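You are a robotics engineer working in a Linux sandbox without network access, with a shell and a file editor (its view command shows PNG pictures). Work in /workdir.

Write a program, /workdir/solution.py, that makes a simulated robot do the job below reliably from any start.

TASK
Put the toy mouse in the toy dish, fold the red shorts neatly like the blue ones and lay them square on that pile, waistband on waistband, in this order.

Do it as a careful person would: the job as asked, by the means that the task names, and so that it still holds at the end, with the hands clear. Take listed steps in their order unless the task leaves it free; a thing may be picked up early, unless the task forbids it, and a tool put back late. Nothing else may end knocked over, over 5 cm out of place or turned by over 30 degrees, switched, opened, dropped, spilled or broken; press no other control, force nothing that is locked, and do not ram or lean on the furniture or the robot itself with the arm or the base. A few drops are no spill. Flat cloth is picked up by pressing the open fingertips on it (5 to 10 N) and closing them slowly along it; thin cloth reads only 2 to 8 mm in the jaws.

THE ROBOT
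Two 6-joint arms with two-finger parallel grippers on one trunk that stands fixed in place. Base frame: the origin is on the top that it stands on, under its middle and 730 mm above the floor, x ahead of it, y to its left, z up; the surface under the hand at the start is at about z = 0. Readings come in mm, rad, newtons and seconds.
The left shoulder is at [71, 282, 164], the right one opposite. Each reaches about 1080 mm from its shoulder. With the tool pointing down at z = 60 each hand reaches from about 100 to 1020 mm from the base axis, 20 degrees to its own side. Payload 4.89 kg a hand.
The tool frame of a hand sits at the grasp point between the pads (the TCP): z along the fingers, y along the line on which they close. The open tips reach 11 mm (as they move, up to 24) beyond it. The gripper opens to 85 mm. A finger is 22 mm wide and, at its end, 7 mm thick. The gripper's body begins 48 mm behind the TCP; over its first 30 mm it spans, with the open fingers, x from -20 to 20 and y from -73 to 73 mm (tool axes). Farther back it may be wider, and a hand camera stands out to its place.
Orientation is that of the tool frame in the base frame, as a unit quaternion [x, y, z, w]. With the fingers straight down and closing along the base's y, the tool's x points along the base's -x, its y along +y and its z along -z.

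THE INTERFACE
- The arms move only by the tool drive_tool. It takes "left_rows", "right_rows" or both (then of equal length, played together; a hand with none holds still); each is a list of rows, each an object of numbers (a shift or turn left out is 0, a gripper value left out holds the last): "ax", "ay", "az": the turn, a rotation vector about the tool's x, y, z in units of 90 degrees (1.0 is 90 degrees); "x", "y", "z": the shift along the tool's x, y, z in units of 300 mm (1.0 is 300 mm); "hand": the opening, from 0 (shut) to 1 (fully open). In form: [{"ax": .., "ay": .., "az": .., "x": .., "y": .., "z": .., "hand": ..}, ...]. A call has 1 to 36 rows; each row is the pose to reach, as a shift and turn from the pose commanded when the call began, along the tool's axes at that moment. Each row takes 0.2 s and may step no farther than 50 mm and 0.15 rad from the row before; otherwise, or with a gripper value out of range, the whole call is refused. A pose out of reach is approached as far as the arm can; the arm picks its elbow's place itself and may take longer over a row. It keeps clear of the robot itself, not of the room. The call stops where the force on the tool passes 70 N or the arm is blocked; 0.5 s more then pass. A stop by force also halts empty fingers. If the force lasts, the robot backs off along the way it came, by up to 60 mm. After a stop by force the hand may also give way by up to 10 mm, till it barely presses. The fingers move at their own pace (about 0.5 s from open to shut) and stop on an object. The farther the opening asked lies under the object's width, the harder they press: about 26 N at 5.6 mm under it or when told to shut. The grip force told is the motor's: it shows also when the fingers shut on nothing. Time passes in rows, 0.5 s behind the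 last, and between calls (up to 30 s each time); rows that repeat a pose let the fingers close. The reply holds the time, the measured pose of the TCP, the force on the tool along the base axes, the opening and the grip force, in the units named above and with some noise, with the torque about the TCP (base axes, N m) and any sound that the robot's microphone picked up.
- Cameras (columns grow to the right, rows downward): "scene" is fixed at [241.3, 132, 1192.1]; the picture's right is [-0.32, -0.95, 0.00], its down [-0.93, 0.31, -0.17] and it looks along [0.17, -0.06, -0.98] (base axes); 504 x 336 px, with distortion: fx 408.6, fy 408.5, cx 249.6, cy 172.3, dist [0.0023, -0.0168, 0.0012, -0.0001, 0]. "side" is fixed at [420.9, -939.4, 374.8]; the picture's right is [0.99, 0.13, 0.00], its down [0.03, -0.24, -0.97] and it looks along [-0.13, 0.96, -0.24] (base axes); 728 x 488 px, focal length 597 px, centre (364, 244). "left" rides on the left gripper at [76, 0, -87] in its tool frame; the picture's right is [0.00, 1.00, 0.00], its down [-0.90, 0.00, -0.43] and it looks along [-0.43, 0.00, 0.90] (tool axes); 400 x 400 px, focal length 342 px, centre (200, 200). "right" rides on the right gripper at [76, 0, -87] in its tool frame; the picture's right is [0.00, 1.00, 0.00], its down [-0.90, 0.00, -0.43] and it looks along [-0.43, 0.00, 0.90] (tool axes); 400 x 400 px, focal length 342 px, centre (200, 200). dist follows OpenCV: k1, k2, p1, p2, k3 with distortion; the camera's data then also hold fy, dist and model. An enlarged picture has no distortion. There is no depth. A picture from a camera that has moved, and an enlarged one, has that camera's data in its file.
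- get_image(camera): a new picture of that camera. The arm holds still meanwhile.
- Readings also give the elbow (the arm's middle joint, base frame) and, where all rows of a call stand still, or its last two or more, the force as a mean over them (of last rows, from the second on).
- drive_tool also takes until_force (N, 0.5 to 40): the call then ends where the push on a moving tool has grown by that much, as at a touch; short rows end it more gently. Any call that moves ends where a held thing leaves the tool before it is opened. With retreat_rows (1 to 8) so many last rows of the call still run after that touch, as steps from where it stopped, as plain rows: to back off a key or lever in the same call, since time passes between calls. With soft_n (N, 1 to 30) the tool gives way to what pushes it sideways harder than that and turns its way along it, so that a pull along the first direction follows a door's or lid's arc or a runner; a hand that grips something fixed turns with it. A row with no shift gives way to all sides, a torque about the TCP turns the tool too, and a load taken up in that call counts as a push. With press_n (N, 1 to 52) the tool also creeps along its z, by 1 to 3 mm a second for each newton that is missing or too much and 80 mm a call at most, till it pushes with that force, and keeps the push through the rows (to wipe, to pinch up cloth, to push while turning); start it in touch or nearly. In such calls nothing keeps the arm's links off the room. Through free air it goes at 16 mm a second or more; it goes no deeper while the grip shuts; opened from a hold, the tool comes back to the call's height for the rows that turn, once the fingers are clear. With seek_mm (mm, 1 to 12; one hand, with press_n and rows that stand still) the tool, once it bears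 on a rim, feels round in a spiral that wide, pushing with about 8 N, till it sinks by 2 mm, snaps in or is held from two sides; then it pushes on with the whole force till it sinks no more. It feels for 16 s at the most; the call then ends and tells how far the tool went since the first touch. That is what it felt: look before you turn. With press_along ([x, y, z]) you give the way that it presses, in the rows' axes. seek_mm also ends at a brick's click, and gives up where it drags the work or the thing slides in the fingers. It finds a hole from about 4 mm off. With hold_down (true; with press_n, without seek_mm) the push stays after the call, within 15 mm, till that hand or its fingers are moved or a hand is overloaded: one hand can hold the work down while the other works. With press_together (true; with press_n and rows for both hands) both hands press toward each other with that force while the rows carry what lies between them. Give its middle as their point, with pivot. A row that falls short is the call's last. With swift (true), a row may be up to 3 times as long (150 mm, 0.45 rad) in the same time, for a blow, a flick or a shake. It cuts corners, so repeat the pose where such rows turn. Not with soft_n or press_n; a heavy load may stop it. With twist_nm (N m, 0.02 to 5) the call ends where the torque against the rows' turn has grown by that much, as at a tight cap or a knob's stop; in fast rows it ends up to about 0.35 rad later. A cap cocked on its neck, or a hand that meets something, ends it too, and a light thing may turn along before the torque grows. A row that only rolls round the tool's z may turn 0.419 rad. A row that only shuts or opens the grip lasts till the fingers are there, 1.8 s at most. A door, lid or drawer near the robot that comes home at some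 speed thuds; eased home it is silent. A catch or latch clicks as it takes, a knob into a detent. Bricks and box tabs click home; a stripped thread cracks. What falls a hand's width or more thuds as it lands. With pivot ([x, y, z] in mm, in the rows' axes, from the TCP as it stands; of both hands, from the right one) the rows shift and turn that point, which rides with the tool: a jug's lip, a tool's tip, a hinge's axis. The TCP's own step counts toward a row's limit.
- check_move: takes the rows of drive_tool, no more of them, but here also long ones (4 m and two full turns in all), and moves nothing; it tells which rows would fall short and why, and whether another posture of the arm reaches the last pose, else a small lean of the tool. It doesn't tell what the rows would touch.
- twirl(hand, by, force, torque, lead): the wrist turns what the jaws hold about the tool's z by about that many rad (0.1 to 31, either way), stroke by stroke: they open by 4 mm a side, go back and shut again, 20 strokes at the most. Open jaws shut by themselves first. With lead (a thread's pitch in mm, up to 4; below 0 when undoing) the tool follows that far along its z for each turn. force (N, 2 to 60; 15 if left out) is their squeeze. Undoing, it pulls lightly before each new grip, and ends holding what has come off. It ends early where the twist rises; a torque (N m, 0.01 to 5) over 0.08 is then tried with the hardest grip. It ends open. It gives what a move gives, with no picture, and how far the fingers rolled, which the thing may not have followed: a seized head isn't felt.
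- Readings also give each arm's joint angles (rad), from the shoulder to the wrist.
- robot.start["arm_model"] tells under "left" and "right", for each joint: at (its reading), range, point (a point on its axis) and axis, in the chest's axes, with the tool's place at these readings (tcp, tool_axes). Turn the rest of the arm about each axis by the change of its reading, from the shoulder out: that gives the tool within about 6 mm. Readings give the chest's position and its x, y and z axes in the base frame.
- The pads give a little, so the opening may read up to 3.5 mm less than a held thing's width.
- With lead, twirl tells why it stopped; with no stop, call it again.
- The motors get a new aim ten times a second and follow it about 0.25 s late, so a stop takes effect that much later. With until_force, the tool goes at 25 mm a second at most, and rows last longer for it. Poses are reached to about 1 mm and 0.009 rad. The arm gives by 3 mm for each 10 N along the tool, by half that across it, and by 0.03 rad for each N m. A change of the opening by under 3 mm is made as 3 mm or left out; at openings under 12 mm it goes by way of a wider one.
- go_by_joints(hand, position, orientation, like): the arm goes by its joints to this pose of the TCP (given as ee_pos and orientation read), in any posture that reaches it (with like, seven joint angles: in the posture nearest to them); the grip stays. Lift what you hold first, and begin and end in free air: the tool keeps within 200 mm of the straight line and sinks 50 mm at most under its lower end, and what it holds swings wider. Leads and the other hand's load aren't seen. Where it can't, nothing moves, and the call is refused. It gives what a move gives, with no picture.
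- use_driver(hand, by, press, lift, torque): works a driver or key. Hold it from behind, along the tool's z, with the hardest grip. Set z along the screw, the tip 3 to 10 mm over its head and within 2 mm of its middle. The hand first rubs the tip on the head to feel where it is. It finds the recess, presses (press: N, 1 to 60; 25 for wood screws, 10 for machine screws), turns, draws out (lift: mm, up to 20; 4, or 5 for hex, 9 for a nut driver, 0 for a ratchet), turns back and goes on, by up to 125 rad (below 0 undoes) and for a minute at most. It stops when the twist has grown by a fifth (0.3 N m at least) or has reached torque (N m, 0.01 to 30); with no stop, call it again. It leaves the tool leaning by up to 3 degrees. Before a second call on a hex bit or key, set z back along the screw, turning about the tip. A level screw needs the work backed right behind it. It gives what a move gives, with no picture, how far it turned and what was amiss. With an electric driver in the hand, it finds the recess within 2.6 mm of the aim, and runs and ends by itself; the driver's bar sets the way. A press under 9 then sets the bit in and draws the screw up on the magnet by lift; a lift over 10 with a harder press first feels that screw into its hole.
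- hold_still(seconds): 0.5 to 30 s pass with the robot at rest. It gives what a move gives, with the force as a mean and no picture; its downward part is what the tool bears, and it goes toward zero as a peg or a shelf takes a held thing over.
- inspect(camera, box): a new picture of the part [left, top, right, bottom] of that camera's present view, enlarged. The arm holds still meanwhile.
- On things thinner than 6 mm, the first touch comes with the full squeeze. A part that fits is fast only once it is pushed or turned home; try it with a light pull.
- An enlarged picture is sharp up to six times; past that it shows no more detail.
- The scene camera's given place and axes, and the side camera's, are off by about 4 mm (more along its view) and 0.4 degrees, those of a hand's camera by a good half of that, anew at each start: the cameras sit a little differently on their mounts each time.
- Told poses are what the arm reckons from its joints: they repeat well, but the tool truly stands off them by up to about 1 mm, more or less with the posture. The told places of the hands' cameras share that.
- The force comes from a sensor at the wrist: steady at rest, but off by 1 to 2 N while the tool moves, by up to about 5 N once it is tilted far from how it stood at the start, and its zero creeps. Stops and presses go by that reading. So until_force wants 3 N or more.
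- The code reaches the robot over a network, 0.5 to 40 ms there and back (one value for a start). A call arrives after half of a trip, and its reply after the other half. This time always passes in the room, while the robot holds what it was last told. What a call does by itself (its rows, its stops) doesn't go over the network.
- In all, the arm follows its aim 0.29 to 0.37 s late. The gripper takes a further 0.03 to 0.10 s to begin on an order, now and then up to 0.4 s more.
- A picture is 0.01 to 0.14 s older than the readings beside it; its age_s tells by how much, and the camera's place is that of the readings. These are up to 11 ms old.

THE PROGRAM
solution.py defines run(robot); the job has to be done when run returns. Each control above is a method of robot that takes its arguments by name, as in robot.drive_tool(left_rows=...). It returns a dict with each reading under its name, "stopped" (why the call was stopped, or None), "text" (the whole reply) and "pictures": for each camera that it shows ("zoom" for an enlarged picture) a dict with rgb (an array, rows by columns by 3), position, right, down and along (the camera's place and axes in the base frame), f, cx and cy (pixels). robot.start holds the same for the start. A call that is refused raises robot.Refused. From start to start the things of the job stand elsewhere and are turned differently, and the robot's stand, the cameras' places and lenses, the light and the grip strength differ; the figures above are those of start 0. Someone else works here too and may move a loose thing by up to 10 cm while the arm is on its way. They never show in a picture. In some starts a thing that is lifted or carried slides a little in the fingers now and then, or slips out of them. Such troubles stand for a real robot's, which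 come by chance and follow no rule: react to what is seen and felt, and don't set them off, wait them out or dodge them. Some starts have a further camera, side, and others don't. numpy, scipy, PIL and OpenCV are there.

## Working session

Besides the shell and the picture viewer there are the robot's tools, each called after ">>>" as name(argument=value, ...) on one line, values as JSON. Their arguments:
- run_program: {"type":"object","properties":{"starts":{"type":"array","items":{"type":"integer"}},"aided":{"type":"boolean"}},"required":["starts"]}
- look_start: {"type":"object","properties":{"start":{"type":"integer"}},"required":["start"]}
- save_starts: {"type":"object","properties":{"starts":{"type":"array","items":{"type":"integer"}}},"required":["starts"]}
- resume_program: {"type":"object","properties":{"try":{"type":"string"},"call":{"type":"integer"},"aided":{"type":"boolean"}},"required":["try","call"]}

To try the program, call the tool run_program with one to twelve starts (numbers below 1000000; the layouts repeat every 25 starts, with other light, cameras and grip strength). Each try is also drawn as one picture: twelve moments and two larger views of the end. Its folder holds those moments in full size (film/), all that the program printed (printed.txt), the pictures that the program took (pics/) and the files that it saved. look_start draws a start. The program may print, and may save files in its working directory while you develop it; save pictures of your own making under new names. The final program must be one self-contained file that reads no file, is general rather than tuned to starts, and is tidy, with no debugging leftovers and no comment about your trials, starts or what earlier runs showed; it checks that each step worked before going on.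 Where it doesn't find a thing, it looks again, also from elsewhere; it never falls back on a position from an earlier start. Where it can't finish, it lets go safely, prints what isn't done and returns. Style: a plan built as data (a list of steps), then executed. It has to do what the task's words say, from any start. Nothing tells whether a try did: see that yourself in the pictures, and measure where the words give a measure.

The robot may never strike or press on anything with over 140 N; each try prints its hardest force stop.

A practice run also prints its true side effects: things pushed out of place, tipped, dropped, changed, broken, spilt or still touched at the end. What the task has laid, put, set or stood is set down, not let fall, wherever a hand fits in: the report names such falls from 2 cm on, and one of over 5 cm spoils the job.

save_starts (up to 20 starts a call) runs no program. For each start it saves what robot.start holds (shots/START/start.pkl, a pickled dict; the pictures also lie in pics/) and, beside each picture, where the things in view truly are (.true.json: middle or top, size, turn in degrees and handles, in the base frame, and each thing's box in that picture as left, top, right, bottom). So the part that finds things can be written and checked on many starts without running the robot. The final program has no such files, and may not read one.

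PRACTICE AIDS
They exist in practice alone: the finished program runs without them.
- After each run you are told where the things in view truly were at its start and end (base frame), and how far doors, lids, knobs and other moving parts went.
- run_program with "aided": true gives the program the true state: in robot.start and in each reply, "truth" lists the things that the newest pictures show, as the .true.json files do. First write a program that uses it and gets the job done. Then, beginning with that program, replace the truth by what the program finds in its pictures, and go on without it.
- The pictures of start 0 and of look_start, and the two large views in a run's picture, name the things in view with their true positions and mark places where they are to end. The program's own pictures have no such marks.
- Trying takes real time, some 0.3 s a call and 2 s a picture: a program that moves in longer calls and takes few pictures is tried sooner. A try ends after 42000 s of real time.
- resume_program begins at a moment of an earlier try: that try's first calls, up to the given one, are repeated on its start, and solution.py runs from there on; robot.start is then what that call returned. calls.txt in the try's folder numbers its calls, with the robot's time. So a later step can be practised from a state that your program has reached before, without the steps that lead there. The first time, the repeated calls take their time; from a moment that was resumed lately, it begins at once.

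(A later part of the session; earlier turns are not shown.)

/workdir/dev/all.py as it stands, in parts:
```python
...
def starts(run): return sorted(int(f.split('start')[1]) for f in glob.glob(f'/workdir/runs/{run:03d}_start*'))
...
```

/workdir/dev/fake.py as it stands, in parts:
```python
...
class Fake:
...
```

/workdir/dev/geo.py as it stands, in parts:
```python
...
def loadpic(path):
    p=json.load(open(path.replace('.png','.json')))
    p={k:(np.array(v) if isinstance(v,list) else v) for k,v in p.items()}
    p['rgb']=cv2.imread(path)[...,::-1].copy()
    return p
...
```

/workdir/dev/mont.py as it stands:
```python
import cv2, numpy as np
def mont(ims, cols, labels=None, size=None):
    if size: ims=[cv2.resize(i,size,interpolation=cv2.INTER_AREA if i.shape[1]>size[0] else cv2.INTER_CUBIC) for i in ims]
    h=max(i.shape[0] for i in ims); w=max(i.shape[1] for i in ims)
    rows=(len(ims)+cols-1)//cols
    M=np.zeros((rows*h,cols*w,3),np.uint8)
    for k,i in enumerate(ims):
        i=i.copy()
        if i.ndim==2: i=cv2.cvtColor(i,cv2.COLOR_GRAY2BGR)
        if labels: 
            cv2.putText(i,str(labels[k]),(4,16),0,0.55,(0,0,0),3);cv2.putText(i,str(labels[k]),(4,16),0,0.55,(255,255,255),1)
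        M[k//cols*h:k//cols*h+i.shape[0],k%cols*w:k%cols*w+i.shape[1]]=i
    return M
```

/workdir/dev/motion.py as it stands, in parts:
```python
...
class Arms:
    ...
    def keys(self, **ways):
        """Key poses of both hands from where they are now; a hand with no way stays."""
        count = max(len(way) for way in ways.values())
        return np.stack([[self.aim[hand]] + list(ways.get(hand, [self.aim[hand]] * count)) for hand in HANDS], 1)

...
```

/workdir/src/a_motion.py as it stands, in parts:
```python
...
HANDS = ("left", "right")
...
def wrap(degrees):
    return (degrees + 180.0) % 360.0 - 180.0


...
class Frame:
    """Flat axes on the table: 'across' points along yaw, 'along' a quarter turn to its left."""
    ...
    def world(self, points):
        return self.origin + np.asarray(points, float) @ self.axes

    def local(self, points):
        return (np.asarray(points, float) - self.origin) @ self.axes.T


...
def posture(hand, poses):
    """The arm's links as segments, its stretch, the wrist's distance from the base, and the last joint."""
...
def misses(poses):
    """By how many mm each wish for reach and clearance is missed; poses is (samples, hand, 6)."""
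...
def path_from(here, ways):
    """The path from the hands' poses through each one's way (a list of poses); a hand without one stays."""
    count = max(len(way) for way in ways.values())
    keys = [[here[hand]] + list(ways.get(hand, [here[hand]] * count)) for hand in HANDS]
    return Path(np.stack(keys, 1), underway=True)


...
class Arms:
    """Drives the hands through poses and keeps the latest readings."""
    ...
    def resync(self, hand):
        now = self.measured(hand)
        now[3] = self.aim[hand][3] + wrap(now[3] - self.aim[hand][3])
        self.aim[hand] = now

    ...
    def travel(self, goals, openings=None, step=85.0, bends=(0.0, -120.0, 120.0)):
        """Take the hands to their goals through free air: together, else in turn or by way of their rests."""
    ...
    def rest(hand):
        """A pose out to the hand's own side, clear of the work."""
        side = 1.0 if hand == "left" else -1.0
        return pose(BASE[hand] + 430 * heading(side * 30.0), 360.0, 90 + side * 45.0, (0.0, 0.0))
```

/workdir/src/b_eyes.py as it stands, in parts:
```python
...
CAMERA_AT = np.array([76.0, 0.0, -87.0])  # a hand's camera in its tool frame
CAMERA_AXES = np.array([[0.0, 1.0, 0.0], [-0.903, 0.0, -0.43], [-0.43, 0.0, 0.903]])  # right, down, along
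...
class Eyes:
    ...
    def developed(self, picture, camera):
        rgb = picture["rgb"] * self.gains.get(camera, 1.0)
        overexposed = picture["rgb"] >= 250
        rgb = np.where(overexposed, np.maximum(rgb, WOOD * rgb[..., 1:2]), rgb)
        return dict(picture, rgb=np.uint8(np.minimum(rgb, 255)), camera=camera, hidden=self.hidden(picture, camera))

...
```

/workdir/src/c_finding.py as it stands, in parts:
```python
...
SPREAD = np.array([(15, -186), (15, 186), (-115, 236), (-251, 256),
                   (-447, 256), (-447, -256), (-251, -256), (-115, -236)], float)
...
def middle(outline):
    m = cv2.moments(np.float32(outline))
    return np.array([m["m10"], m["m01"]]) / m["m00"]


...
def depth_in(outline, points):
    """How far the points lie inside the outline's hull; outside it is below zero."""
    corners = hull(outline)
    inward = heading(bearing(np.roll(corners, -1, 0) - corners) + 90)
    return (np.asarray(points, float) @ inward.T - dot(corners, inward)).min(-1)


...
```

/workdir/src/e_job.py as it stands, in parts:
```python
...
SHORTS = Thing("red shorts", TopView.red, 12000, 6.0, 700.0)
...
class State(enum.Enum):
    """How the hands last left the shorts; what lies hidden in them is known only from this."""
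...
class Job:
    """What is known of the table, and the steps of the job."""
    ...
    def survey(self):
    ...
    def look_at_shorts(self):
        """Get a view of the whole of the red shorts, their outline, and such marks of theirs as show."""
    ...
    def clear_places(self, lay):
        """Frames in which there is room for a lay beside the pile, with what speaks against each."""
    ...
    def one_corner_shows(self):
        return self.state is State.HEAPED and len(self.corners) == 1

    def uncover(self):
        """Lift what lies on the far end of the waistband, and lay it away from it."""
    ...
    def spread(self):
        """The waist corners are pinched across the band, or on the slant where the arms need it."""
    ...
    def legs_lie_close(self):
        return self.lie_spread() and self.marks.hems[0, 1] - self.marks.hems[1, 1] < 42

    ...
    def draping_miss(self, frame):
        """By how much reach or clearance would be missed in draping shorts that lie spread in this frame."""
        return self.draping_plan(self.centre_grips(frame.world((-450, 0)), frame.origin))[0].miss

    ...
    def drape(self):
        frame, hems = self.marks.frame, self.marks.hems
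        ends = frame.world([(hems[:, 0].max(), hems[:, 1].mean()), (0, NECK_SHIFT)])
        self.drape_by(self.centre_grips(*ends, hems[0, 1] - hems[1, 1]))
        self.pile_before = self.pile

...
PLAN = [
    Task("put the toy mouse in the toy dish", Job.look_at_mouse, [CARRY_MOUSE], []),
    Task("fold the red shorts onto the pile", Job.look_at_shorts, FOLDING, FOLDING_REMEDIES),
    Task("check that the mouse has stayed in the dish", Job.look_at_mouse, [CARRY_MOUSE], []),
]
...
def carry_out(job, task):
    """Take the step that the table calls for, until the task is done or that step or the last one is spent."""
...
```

View /workdir/v/a.png

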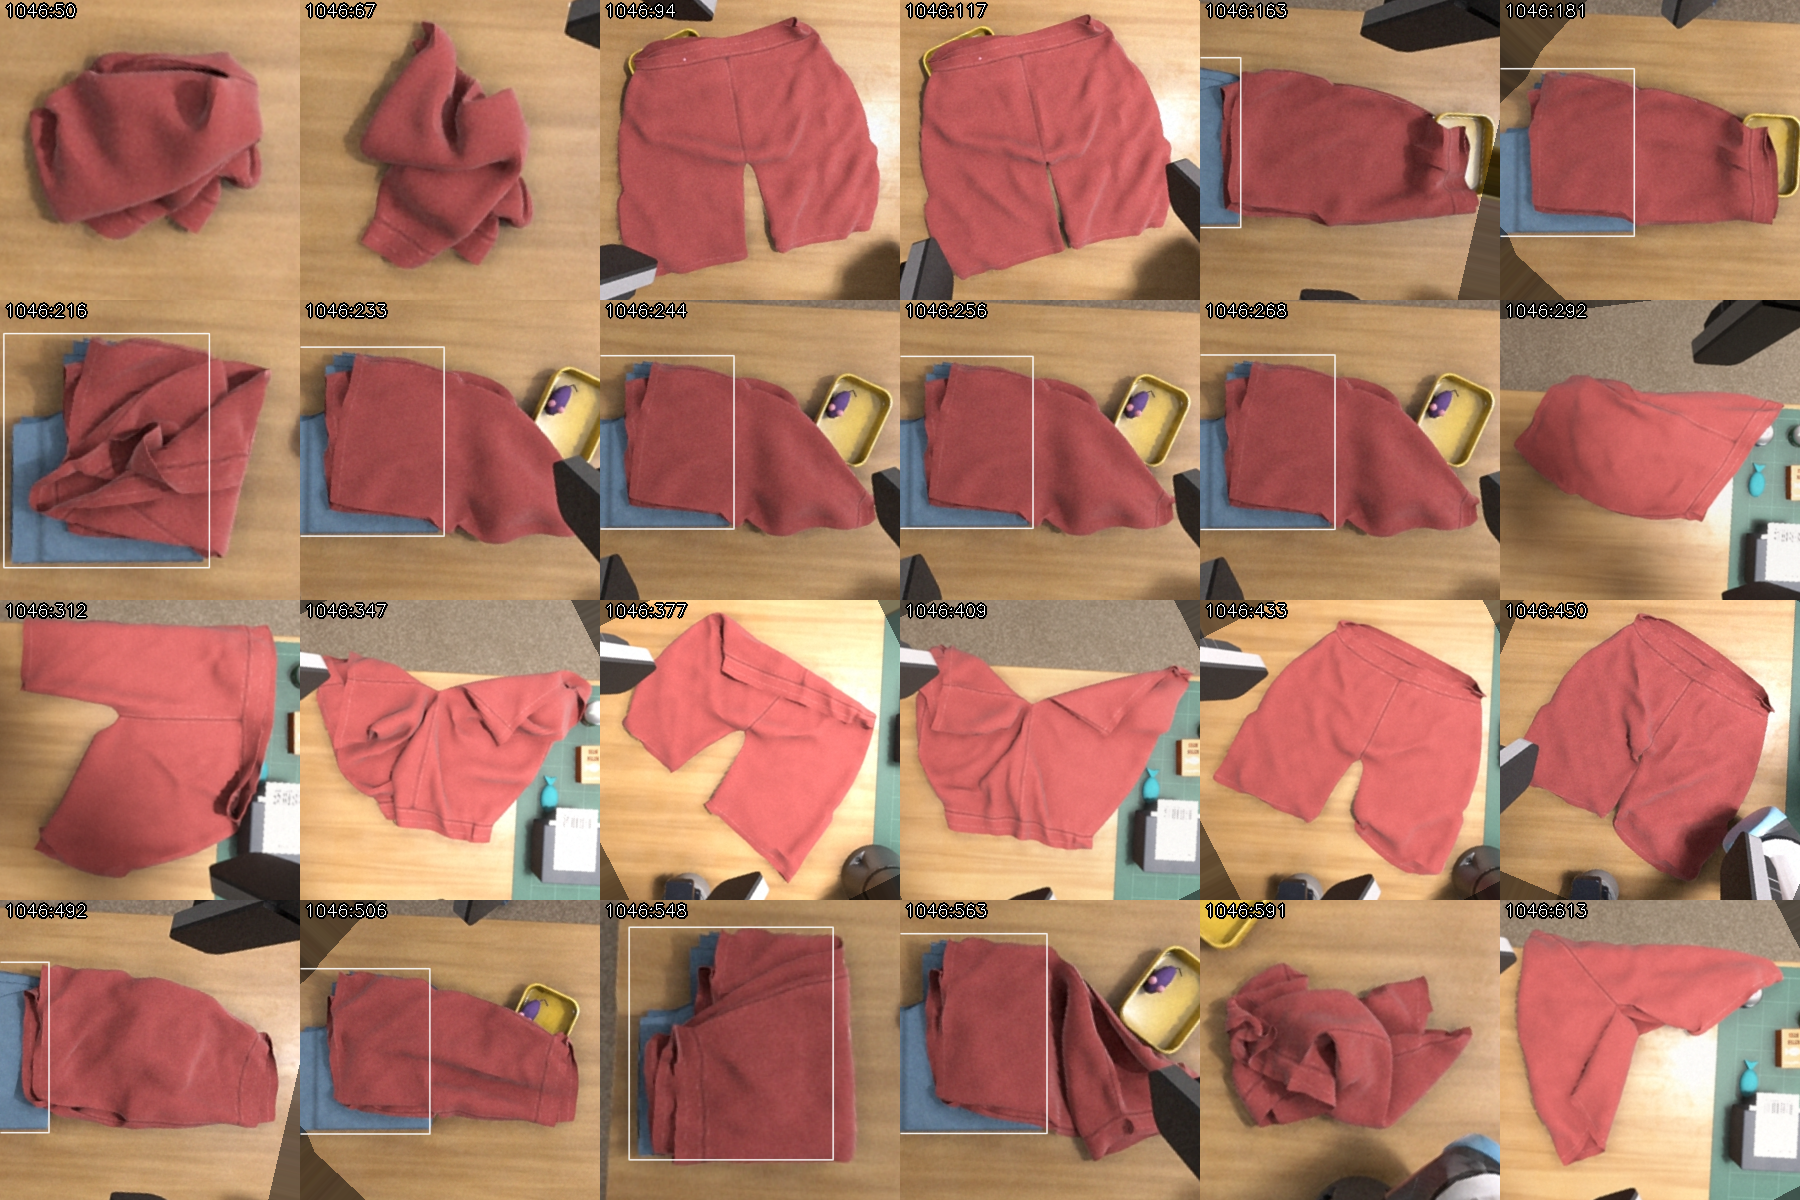

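```bash
cd /workdir && cat dev/fake.py dev/dry.py | cut -c1-240; ls runs/073_start1046/pics | grep png | head -30 | tr '\n' ' '; echo; ls runs/072_start1021/pics | grep png | head -30 | tr '\n' ' '
```

```text
"kinematic stand-in for the robot: checks row limits, counts time"
import numpy as np,pickle
from scipy.spatial.transform import Rotation as Rot
class Fake:
    class Refused(Exception): pass
    def __init__(s,n):
        s.start=pickle.load(open(f'/workdir/shots/{n}/start.pkl','rb')); s.st={k:v for k,v in s.start.items() if k!='pictures'}; s.log=[]
    def drive_tool(s,**k):
        n=0
        for h in('left','right'):
            rows=k.get(h+'_rows')
            if not rows: continue
            n=len(rows); assert n<=36
            p=np.array(s.st[h+'_ee_pos']); R=Rot.from_quat(s.st[h+'_orientation']); lp=np.zeros(3); lr=Rot.identity(); m=3 if k.get('swift') else 1
            for r in rows:
                d=np.array([r.get(c,0) for c in 'xyz'])*300; q=Rot.from_rotvec(np.array([r.get('a'+c,0) for c in 'xyz'])*np.pi/2)
                assert np.linalg.norm(d-lp)<=50*m and (lr.inv()*q).magnitude()<=0.15*m,(np.linalg.norm(d-lp),(lr.inv()*q).magnitude())
                lp,lr=d,q
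                if 'hand' in r: s.st[h+'_opening']=r['hand']*85
            s.st[h+'_ee_pos']=p+R.apply(lp); s.st[h+'_orientation']=(R*lr).as_quat()
        s.st['time_s']+=0.2*n+0.5
        return dict(s.st,stopped=None)
    def get_image(s,camera): return dict(pictures={camera:s.start['pictures'][camera]})
# kinematic dry run of the cloth steps with outlines of a real try, moved into each layout
exec(open('/workdir/dev/all.py').read())
import time,traceback
class Fk(Fake):
    def drive_tool(s,**k):
        r=Fake.drive_tool(s,**k)
        for h in HANDS:
            r[h+'_ft_force']=[0,0,7. if 'press_n' in k else 0.]
            if r[h+'_opening']<1: r[h+'_opening']=s.st[h+'_opening']=5.
        return r
def samples():
    f='/workdir/dev/samples.pkl'
    if os.path.exists(f): return pickle.load(open(f,'rb'))
    j,G=groups(38,15); out=[]; F=CF(15)
    for n,(step,g,_) in enumerate(G):
        see(j,g); fr=F if n<2 else j.marks.frame if n<4 else j.pile
        out.append((fr.local(j.outline),[(fr.local(c.point),fr.axes@c.edge,fr.axes@c.inward) for c in j.corners]))
    pickle.dump(out,open(f,'wb')); return out
S=samples()
def put(j,n,F):
    o,cs=S[n]; j.outline=F.world(o); j.marks=spread_marks(j.outline,j.pile.yaw) if n in(2,3) else None
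    j.corners=[Corner(F.world(p),e@F.axes,i@F.axes) for p,e,i in cs]
def dry(s,steps):
    j=stub(s); j.arms.robot.__class__=Fk; j.glance=lambda h:None; j.check_pile=lambda:None; j.overview=lambda:None; out=[]
    if s==21: j.table=j.pile.world([(426,271),(-480,300),(-500,-1240),(325,-1240)])
    tk=j.pincher.take; fo=j.arms.follow; worst=[0]
    def take(g,p,*a,**k): out.append('w%.0f | %s m%.0f'%(worst[0],''.join(h[0] for h in g),p.miss)); worst[0]=0; return tk(g,p,*a,**k)
    def follow(p,*a,**k): worst[0]=max(worst[0],misses(np.array(p)[1:]).max()); return fo(p,*a,**k)
    j.pincher.take=take; j.arms.follow=follow; j.pincher.tauten=lambda lay: lay.taut
    hl=j.pincher.hang_and_lay
    def lay(frame,*a): j.laid=frame; return hl(frame,*a)
    j.pincher.hang_and_lay=lay; t=time.time()
    try: steps(j,s)
    except Exception as e: out.append('FAIL '+repr(e)[:70]+str([f.name for f in traceback.extract_tb(e.__traceback__)][2:]))
    print(s,*out,'w%.0f %.0fs'%(worst[0],time.time()-t),flush=True)
def whole(j,s):
    put(j,0,CF(s)); j.uncover(); put(j,1,CF(s)); j.spread(); F=Frame(j.laid.world((10,0)),j.laid.yaw)
    put(j,2,F); j.close_legs(); put(j,3,F); j.drape()
    sb=HEM_SPOT[1]-j.pile.local(j.laid.origin)[1]
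    if sb>1: print('setback',sb,j.pile.local(F.origin),F.yaw-j.pile.yaw); put(j,4,Frame(j.pile.world((0,-sb)),j.pile.yaw)); print(j.lie_in_line(),j.legs_lie_on_pile()); j.draw_legs_up()
    put(j,4,j.pile); j.turn_waist()
if __name__=='__main__' and sys.argv[0].endswith('dry.py'):
    for s in map(int,sys.argv[1:]): dry(s,whole)
000_left.png 000_right.png 000_scene.png 000_side.png 004_left.png 008_right.png 010_scene.png 011_scene.png 014_left.png 018_left.png 021_left.png 025_left.png 034_left.png 043_left.png 046_left.png 050_left.png 051_zoom.png 056_left.png 067_left.png 068_zoom.png 073_left.png 074_right.png 094_left.png 097_left.png 101_left.png 106_left.png 117_left.png 120_left.png 124_right.png 127_left.png 
000_left.png 000_right.png 000_scene.png 000_side.png 004_left.png 008_right.png 010_scene.png 011_scene.png 014_left.png 018_left.png 020_scene.png 023_left.png 027_left.png 029_scene.png 032_left.png 036_left.png 039_left.png 043_right.png 046_right.png 050_left.png 053_left.png 057_left.png 061_left.png 069_left.png 078_left.png 081_left.png 085_left.png 086_zoom.png 091_left.png 101_left.png 
```

```bash
cd /workdir && cat > dev/replay.py <<'EOF'
# replay of a try's recorded pictures on the kinematic stand-in
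exec(open('/workdir/dev/all.py').read())
num=lambda n:int(n.split('/')[-1].split('_')[0])
class Stop(Exception): pass
class Replay(Fake):
    def __init__(s,run,n):
        Fake.__init__(s,n%25); s.pics=[z for z in sorted(glob.glob('/workdir/runs/%03d_start%d/pics/*.png'%(run,n)),key=num) if num(z)>0]; s.at=0
    def drive_tool(s,**k):
        r=Fake.drive_tool(s,**k)
        for h in HANDS:
            r[h+'_ft_force']=[0,0,7. if 'press_n' in k else 0.]
            if r[h+'_opening']<1: r[h+'_opening']=s.st[h+'_opening']=5.5
            if abs(r[h+'_opening']-15)<.01: r[h+'_opening']=s.st[h+'_opening']=21.
        return r
    def get_image(s,camera):
        z=s.pics[0]
        if camera not in z: raise Stop('wanted %s, recorded %s'%(camera,z))
        s.at=num(s.pics.pop(0)); return dict(pictures={camera:loadpic(z)})
    def inspect(s,camera,box): return s.get_image('zoom')
def upto_spread(run,n):
    j=Job(Replay(run,n)); j.survey(); carry_out(j,PLAN[0]); j.look_at_shorts()
    if j.one_corner_shows(): j.uncover(); j.look_at_shorts()
    return j
EOF
cat > /tmp/t.py <<'EOF'
exec(open('/workdir/dev/replay.py').read())
for run,n in ((73,1046),(72,1021),(70,171),(70,246),(70,271),(70,296)):
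    try: j=upto_spread(run,n)
    except Stop as e: print(run,n,e); continue
    print(run,n,'at',j.arms.robot.at,'table',j.table.round().astype(int).tolist()[::3],'dish',middle(j.dish))
    sp=j.spreading_plan
    def plan(pairs,lay):
        for c,f in j.clear_places(lay)[:14:3]: print('   %.0f'%c,f.origin,wrap(f.yaw-j.pile.yaw),'dishdepth %.0f'%depth_in(f.world(SPREAD),j.dish).max(),'dm %.0f'%j.draping_miss(Frame(f.world((10,0)),f.yaw)))
        g,p,f,m=sp(pairs,lay); print('  chosen',f.origin,wrap(f.yaw-j.pile.yaw),'miss %.1f %.1f'%(p.miss,m),'dishdepth %.0f'%depth_in(f.world(SPREAD),j.dish).max()); return g,p,f,m
    j.spreading_plan=plan
    def stop(*a): raise Stop('take')
    j.pincher.take=stop
    try: j.spread()
    except Stop as e: print('  ',e)
EOF
python3 /tmp/t.py
```

```text
73 1046 at 68 table [[726, 624], [718, 1102], [534, 1105], [34, 1020], [-96, 844], [-120, 682], [-120, -320], [715, -71]] dish [511.1 164.1]
   691 [549.  516.1] -40.0 dishdepth -108 dm 36
   786 [649.8 501.2] -10.0 dishdepth -36 dm 51
   822 [505. 594.] -40.0 dishdepth -190 dm 61
   844 [652.9 441.2] -20.0 dishdepth -6 dm 31
   865 [484.2 212.4] 20.0 dishdepth 71 dm 3
  chosen [571.1  76.7] 10.0 miss 7.5 7.5 dishdepth 112
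   take
72 1021 at 102 table [[727, 771], [713, 1109], [485, 1112], [-11, 944], [-86, 469], [507, -383], [727, 419]] dish [508.5 164.6]
   340 [ 541.2 -240.8] -30.0 dishdepth -22 dm 1
   386 [ 617.9 -176.7] 0.0 dishdepth -34 dm 1
   495 [ 655.8 -134.6] 0.0 dishdepth 13 dm 1
   526 [ 615.8 -136.7] 10.0 dishdepth -24 dm 1
   537 [ 522.3 -261.8] -30.0 dishdepth -50 dm 1
  chosen [ 541.2 -240.8] -30.0 miss 7.6 7.6 dishdepth -22
   take
70 171 at 69 table [[729, 624], [711, 1108], [119, 1077], [-114, 490], [597, -245], [706, -49], [717, 4], [729, 504]] dish [509.5 165.1]
   688 [541.7 521.6] -40.0 dishdepth -116 dm 36
   729 [ 516.3 -220.4] -30.0 dishdepth -20 dm 1
   764 [565.   22.2] 10.0 dishdepth 82 dm 1
   790 [544.5 461.7] -40.0 dishdepth -65 dm 20
   803 [ 654.3 -173.9] 0.0 dishdepth -27 dm 1
  chosen [ 534.4 -179.5] -20.0 miss 7.9 7.9 dishdepth -7
   take
70 246 at 69 table [[738, 196], [709, 1104], [179, 1105], [-24, 904], [-105, -284], [654, -302], [738, 172]] dish [510.6 168.2]
   496 [ 555.8 -162.8] -20.0 dishdepth 14 dm 2
   542 [ 636.7 -178.8] 0.0 dishdepth -36 dm 1
   593 [ 558.7 -222.7] -30.0 dishdepth -2 dm 1
   606 [ 532.9 -103.8] -10.0 dishdepth 25 dm 1
   640 [ 716.6 -174.9] 0.0 dishdepth -25 dm 1
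  chosen [ 555.8 -162.8] -20.0 miss 8.0 8.0 dishdepth 14
   take
70 271 at 69 table [[741, 232], [716, 1109], [495, 1112], [30, 1016], [-111, 133], [591, -230]] dish [508.4 168.3]
   687 [544.6 518.9] -40.0 dishdepth -106 dm 36
   757 [567.1  39.4] 10.0 dishdepth 89 dm 1
   772 [ 537.4 -182.2] -20.0 dishdepth -10 dm 1
   799 [628.3 442.7] -40.0 dishdepth -36 dm 29
   822 [ 635.4 -137.6] 10.0 dishdepth -25 dm 1
  chosen [ 519.3 -223.1] -30.0 miss 8.9 8.9 dishdepth -22
   take
70 296 at 68 table [[735, 568], [537, 1107], [147, 1089], [110, 1066], [-119, 505], [420, -422]] dish [509.9 168.2]
   266 [ 552.5 -242.6] -30.0 dishdepth -19 dm 1
   334 [ 550.  -182.6] -20.0 dishdepth -5 dm 2
   341 [ 669.9 -177.5] -10.0 dishdepth 7 dm 1
   390 [ 630.8 -199.2] -20.0 dishdepth 15 dm 1
   420 [ 687.3 -116.7] 0.0 dishdepth 31 dm 1
  chosen [ 552.5 -242.6] -30.0 miss 7.4 7.4 dishdepth -19
   take
```

```bash
cd /workdir && cat > /tmp/t.py <<'EOF'
exec(open('/workdir/dev/replay.py').read())
for run in (71,72,73):
  for n in starts(run):
    try: j=upto_spread(run,n)
    except Stop as e: print(run,n,str(e)[:30]); continue
    sp=j.spreading_plan
    def plan(pairs,lay):
        g,p,f,m=sp(pairs,lay); print(n,'L%d'%(n%25),j.pile.local(f.origin),'%.0f'%wrap(f.yaw-j.pile.yaw),'miss %.0f %.0f'%(p.miss,m),'dish %.0f'%-depth_in(f.world(SPREAD),j.dish).max(),'table %.0f'%depth_in(j.table,f.world(SPREAD)).min()); return g,p,f,m
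    j.spreading_plan=plan
    def stop(*a): raise Stop('take')
    j.pincher.take=stop
    try: j.spread()
    except Stop as e: pass
EOF
python3 /tmp/t.py | paste - -; python3 dev/judge.py 4 73; cp v/a.png v/b.png; python3 dev/seq.py 6 73:1047:90-999; sed -n 95,150p runs/073_start1047/calls.txt | awk '{printf "%s:%s:%s ", $1,$2,substr($4,1,3)}'
```

```text
1000 L0 [ 300. -320.] -10 miss 2 2 dish 52 table 23	1001 L1 [ 260. -180.] 30 miss 2 2 dish 59 table 26
1002 L2 [ 320. -140.] 0 miss 2 2 dish 140 table 29	1003 L3 [ 420. -240.] 0 miss 2 2 dish 73 table 26
71 1004 wanted right, recorded /workdi	1005 L5 [ 380. -280.] -10 miss 6 6 dish 48 table 30
1006 L6 [ 360. -220.] 0 miss 1 1 dish 73 table 25	1007 L7 [ 300. -180.] 0 miss 1 1 dish 41 table 32
1008 L8 [ 180. -260.] 0 miss 1 1 dish 37 table 125	1009 L9 [ 300. -340.] 0 miss 1 1 dish 51 table 63
1010 L10 [ 340. -280.] 0 miss 0 0 dish 107 table 100	71 1011 wanted left, recorded /workdir
72 1012 wanted right, recorded /workdi	1013 L13 [ 400. -220.] 0 miss 0 1 dish 74 table 43
1014 L14 [ 400. -120.] 0 miss 3 3 dish 138 table 19	1015 L15 [ 400. -180.] 0 miss 1 1 dish 83 table 25
1016 L16 [ 380. -200.] -10 miss 2 2 dish 78 table 20	1017 L17 [ 400. -280.] 0 miss 2 2 dish 111 table 35
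1018 L18 [ 300. -220.] 0 miss 0 0 dish 109 table 19	1019 L19 [ 240. -280.] 0 miss 0 1 dish 105 table 62
1020 L20 [ 460. -200.] 0 miss 2 2 dish 38 table 26	1021 L21 [  180. -1060.] -30 miss 8 8 dish 22 table -11
1022 L22 [ 320. -280.] 0 miss 0 0 dish 81 table 42	1023 L23 [ 160. -260.] 0 miss 1 1 dish 40 table 77
73 1024 r 6..312 w -4..262 size 306 x 266 band r 7..204 turn 0.8 crease 0.00
73 1028 r 3..314 w 11..278 size 311 x 267 band r 3..191 turn 0.7 crease 0.00
73 1029 r -5..308 w 10..281 size 313 x 271 band r 5..204 turn -0.1 crease 0.00
73 1035 r 0..305 w 8..278 size 305 x 270 band r 0..190 turn 1.4 crease 0.00
73 1037 r 2..300 w 0..270 size 298 x 270 band r 3..193 turn 1.4 crease 0.00
73 1040 r -5..312 w -2..273 size 317 x 275 band r -4..195 turn 2.3 crease 0.01
73 1043 r -1..310 w 11..283 size 311 x 272 band r 1..186 turn 0.0 crease 0.00
73 1044 r 2..307 w -0..269 size 305 x 269 band r 7..201 turn 0.2 crease 0.00
73 1045 r 1..304 w 10..278 size 303 x 268 band r 3..191 turn 0.3 crease 0.00
95:153.5:dri 96:153.5:get 97:156.3:dri 98:157.1:dri 99:157.2:get 100:160.1:dri 101:160.9:dri 102:161.0:get 103:165.6:dri 104:167.3:dri 105:167.3:get 106:172.7:dri 107:173.9:dri 108:176.2:dri 109:176.2:get 110:176.2:get 111:177.3:dri 112:179.5:dri 113:181.0:dri 114:181.9:dri 115:183.1:dri 116:184.0:dri 117:186.0:dri 118:189.9:dri 119:195.6:dri 120:197.5:dri 121:201.9:dri 122:203.6:dri 123:203.6:get 124:206.4:dri 125:207.2:dri 126:207.2:get 127:210.2:dri 128:211.0:dri 129:211.0:get 130:218.6:dri 131:219.7:dri 132:221.9:dri 133:221.9:get 134:221.9:get 135:223.0:dri 136:224.1:dri 137:225.7:dri 138:227.3:dri 139:232.1:dri 140:233.2:dri 141:234.0:dri 142:234.9:dri 143:235.7:dri 144:236.6:dri 145:237.4:dri 146:246.0:dri 147:247.1:dri 148:248.1:dri 149:249.4:dri 150:253.3:dri Traceback (most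 recent call last):
  File "/tmp/t.py", line 4, in <module>
    try: j=upto_spread(run,n)
           ~~~~~~~~~~~^^^^^^^
  File "<string>", line 22, in upto_spread
  File "<string>", line 1490, in uncover
  File "<string>", line 1458, in draw
  File "<string>", line 900, in take
  File "<string>", line 1391, in glance
Trouble: the shorts are no longer where they lay
Traceback (most recent call last):
  File "/workdir/dev/judge.py", line 11, in <module>
    o=smooth(v.patches(v.red(),0)[0],2.0); l=pile.local(o); top=l[l[:,1]>l[:,1].max()-40]
             ~~~~~~~~~~~~~~~~~~~~^^^
IndexError: list index out of range
```

View /workdir/v/a.png

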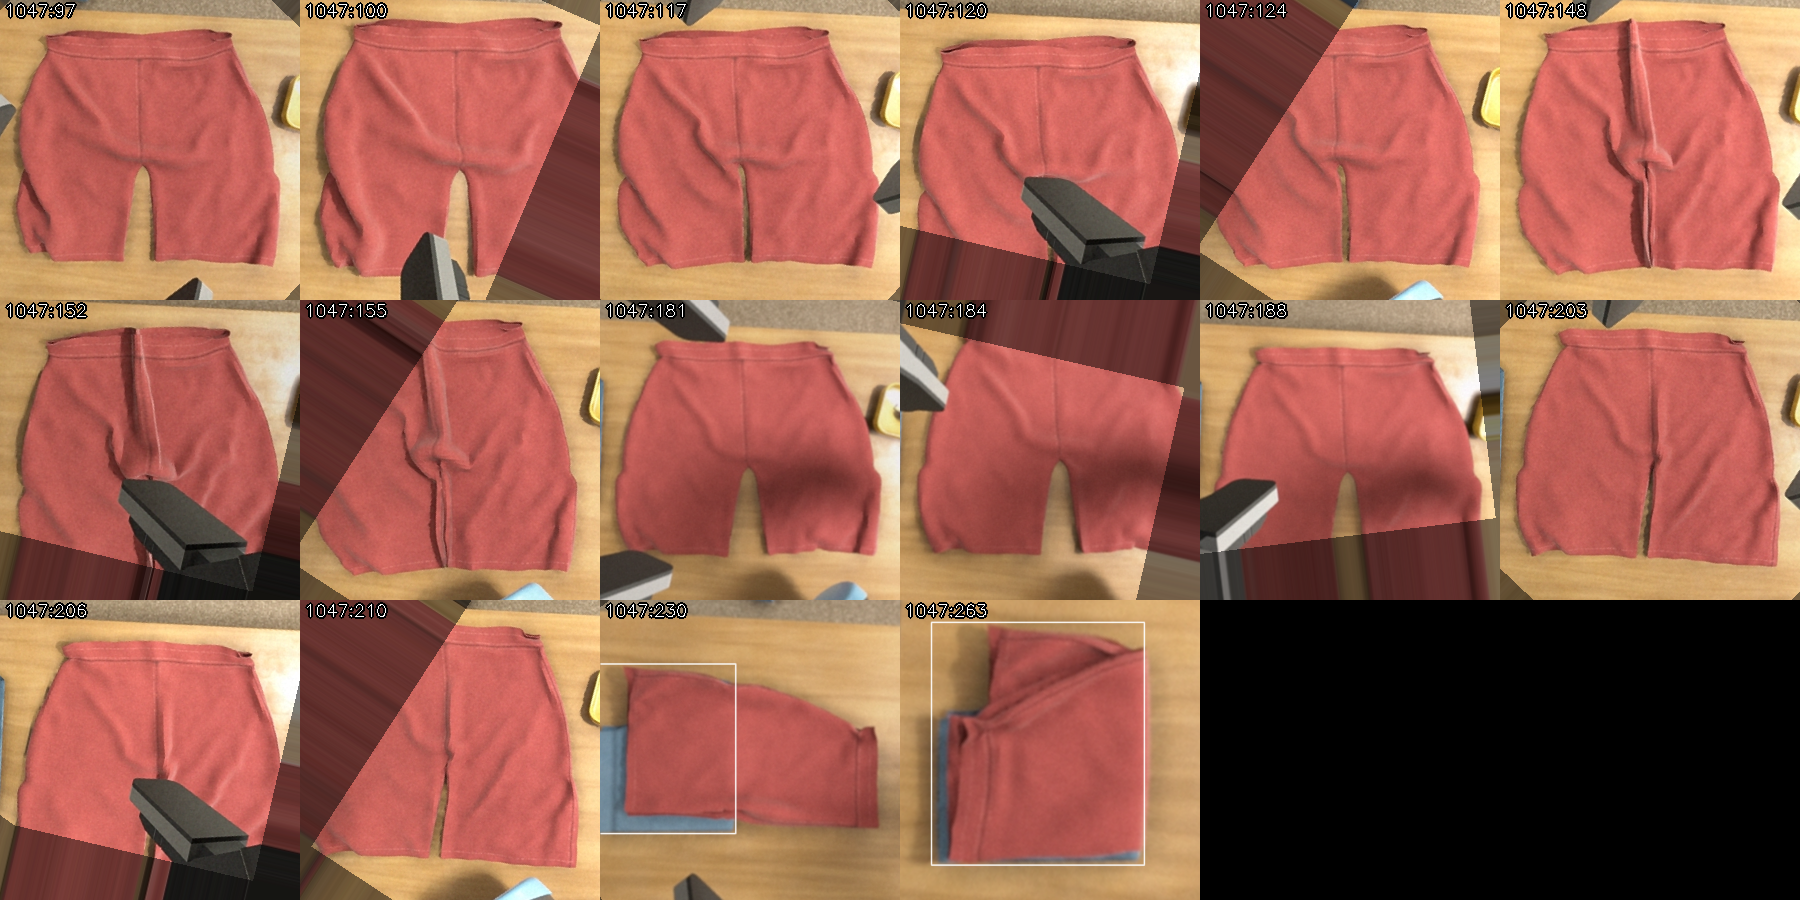

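View /workdir/v/b.png

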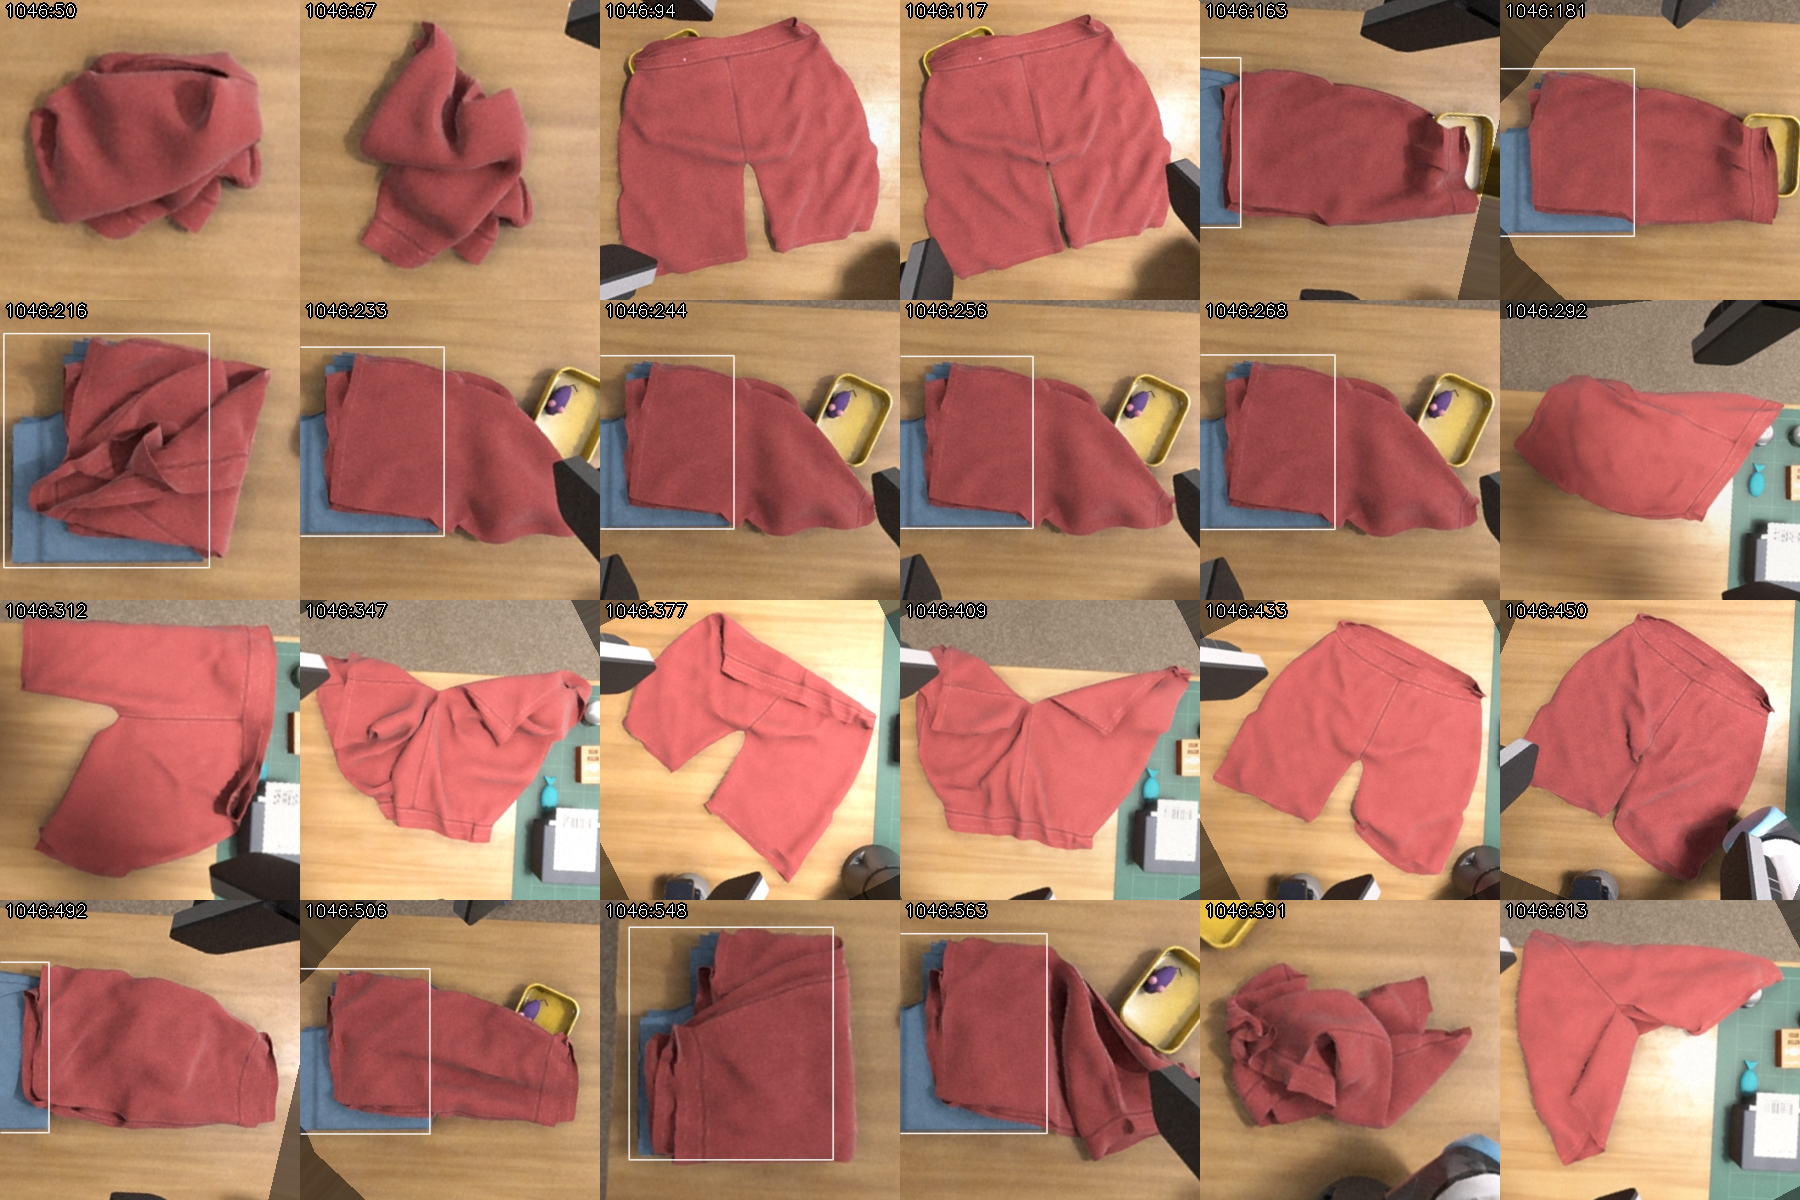

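```bash
cd /workdir && sed -i 's/^        o=smooth(v.patches/        if not v.patches(v.red(),0): print(run,s,"no shorts on the pile"); continue\n        o=smooth(v.patches/' dev/judge.py && python3 dev/judge.py 4 73 | tail -3 && cat > /tmp/t2.py <<'EOF'
exec(open('/workdir/dev/replay.py').read())
j=Job(Replay(73,1047)); j.survey(); R=j.arms.robot
R.pics=[z for z in R.pics if num(z)>=117]; print([z.split('/')[-1] for z in R.pics[:8]])
j.state=State.SPREAD; j.last_seen[SHORTS]=j.pile.world((100,-280))
def look(target,height,*a):
    z=R.pics.pop(0); p=loadpic(z); cam=z.split('_')[-1][:-4]
    axes=np.stack([p['right'],p['down'],p['along']],1)@CAMERA_AXES
    R.st[cam+'_ee_pos']=p['position']-axes@CAMERA_AT; R.st[cam+'_orientation']=Rotation.from_matrix(axes).as_quat(); j.arms.readings.update(R.st); j.arms.resync(cam)
    return j.eyes.developed(p,cam)
j.arms.travel({h:Arms.rest(h) for h in HANDS})
j.eyes.look=look; j.glance=lambda h:None
j.look_at_shorts(); print(j.legs_lie_close(),j.marks.frame.origin,j.marks.frame.yaw,j.marks.hems)
cp=j.arms.clear_path
def clear(ways):
    p=path_from(j.arms.aim,ways); m=misses(p.poses); print('path miss %.1f'%p.miss,np.unravel_index(m.argmax(),m.shape),m.shape,'roll',[np.unwrap(posture(h,p.poses[:,i])[3],period=360).round()[[0,len(m)//2,-1]] for i,h in enumerate(HANDS)], p.poses[-1,:,4:].ravel()); return cp(ways)
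j.arms.clear_path=clear
tk=j.pincher.take
def take(g,p,gl): print('plan',p.miss,[np.unwrap(posture(h,p.poses[:,i])[3],period=360).round() for i,h in enumerate(HANDS)]); print(p.keys.reshape(-1,12).round()); return tk(g,p,gl)
j.pincher.take=take
j.drape()
EOF
python3 /tmp/t2.py
```

```text
73 1046 no shorts on the pile
73 1047 r 3..306 w -3..258 size 303 x 261 band r 3..194 turn 2.8 crease 0.00
73 1048 r 7..308 w -2..272 size 301 x 274 band r 9..196 turn 0.6 crease 0.02
['117_right.png', '120_right.png', '124_right.png', '127_left.png', '132_left.png', '133_right.png', '148_right.png', '152_right.png']
True [ 677.2 -117.7] 5.706026904434712 [[-450.5    5.4]
 [-452.   -11.2]]
plan 0.09059187605214447 [array([-64., -64., -65., -65., -64., -60., -56., -52., -49., -35., -20., -21.,  -3.,  14.,  31.,  47.,  62.,  75.,  86.,  97.,  97.,  98.,  98.,  99., 101.,
       102., 103., 105.]), array([  8.,   8.,   9.,   9.,   9.,  11.,  14.,  16.,  19.,  27.,  35.,  34.,  43.,  51.,  60.,  69.,  79.,  88.,  99., 110., 110., 110., 112., 114., 117.,
       120., 121., 123.])]
[[ 254. -162.  110.   97.   -4.   -4.  664. -110.  110.   97.    2.    1.]
 [ 254. -162.    0.   97.   -3.   -1.  664. -110.    0.   97.    1.    0.]
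 [ 254. -162.   25.   97.   -3.   -2.  664. -110.   25.   97.    1.    0.]
 [ 259. -162.   71.   97.   -3.   -3.  659. -111.   71.   97.    1.    1.]
 [ 280.  -78.  303.   87.   -1.   -1.  683.  -96.  303.   87.    1.    1.]
 [ 322.   47.  356.   73.   -0.   -0.  708.  -73.  356.   73.    0.    0.]
 [ 312.   50.  356.   73.   -0.   -0.  718.  -76.  356.   73.    0.    0.]
 [ 384.  150.  356.   54.   -0.   -0.  729.  -97.  356.   54.    0.    0.]
 [ 473.  238.  356.   36.   -0.   -0.  723. -106.  356.   36.    0.    0.]
 [ 574.  308.  356.   18.   -0.   -0.  703.  -97.  356.   18.    0.    0.]
 [ 683.  357.  356.   -1.    0.    0.  678.  -68.  356.   -1.    0.    0.]
 [ 653.  357.  281.   -1.    0.    0.  648.  -68.  281.   -1.    0.    0.]
 [ 433.  360.   78.   -1.    0.    0.  428.  -65.   78.   -1.    0.    0.]
 [ 373.  361.   47.   -1.    0.    0.  368.  -64.   15.   -1.    0.    0.]]
path miss 0.0 (np.int64(0), np.int64(0)) (3, 15) roll [array([-64., -64., -65.]), array([8., 8., 9.])] [-2.6 -0.7  0.6  0.1]
path miss 0.0 (np.int64(0), np.int64(13)) (8, 15) roll [array([-65., -52., -19.]), array([ 9., 16., 35.])] [-2.6 -0.7  0.6  0.1]
path miss 0.0 (np.int64(0), np.int64(0)) (18, 15) roll [array([-19.,  97., 105.]), array([ 35., 110., 124.])] [-0.1 -0.   0.   0. ]
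path miss 0.0 (np.int64(0), np.int64(0)) (3, 15) roll [array([105., 105., 105.]), array([124., 124., 124.])] [-0.1 -0.   0.   0. ]
```

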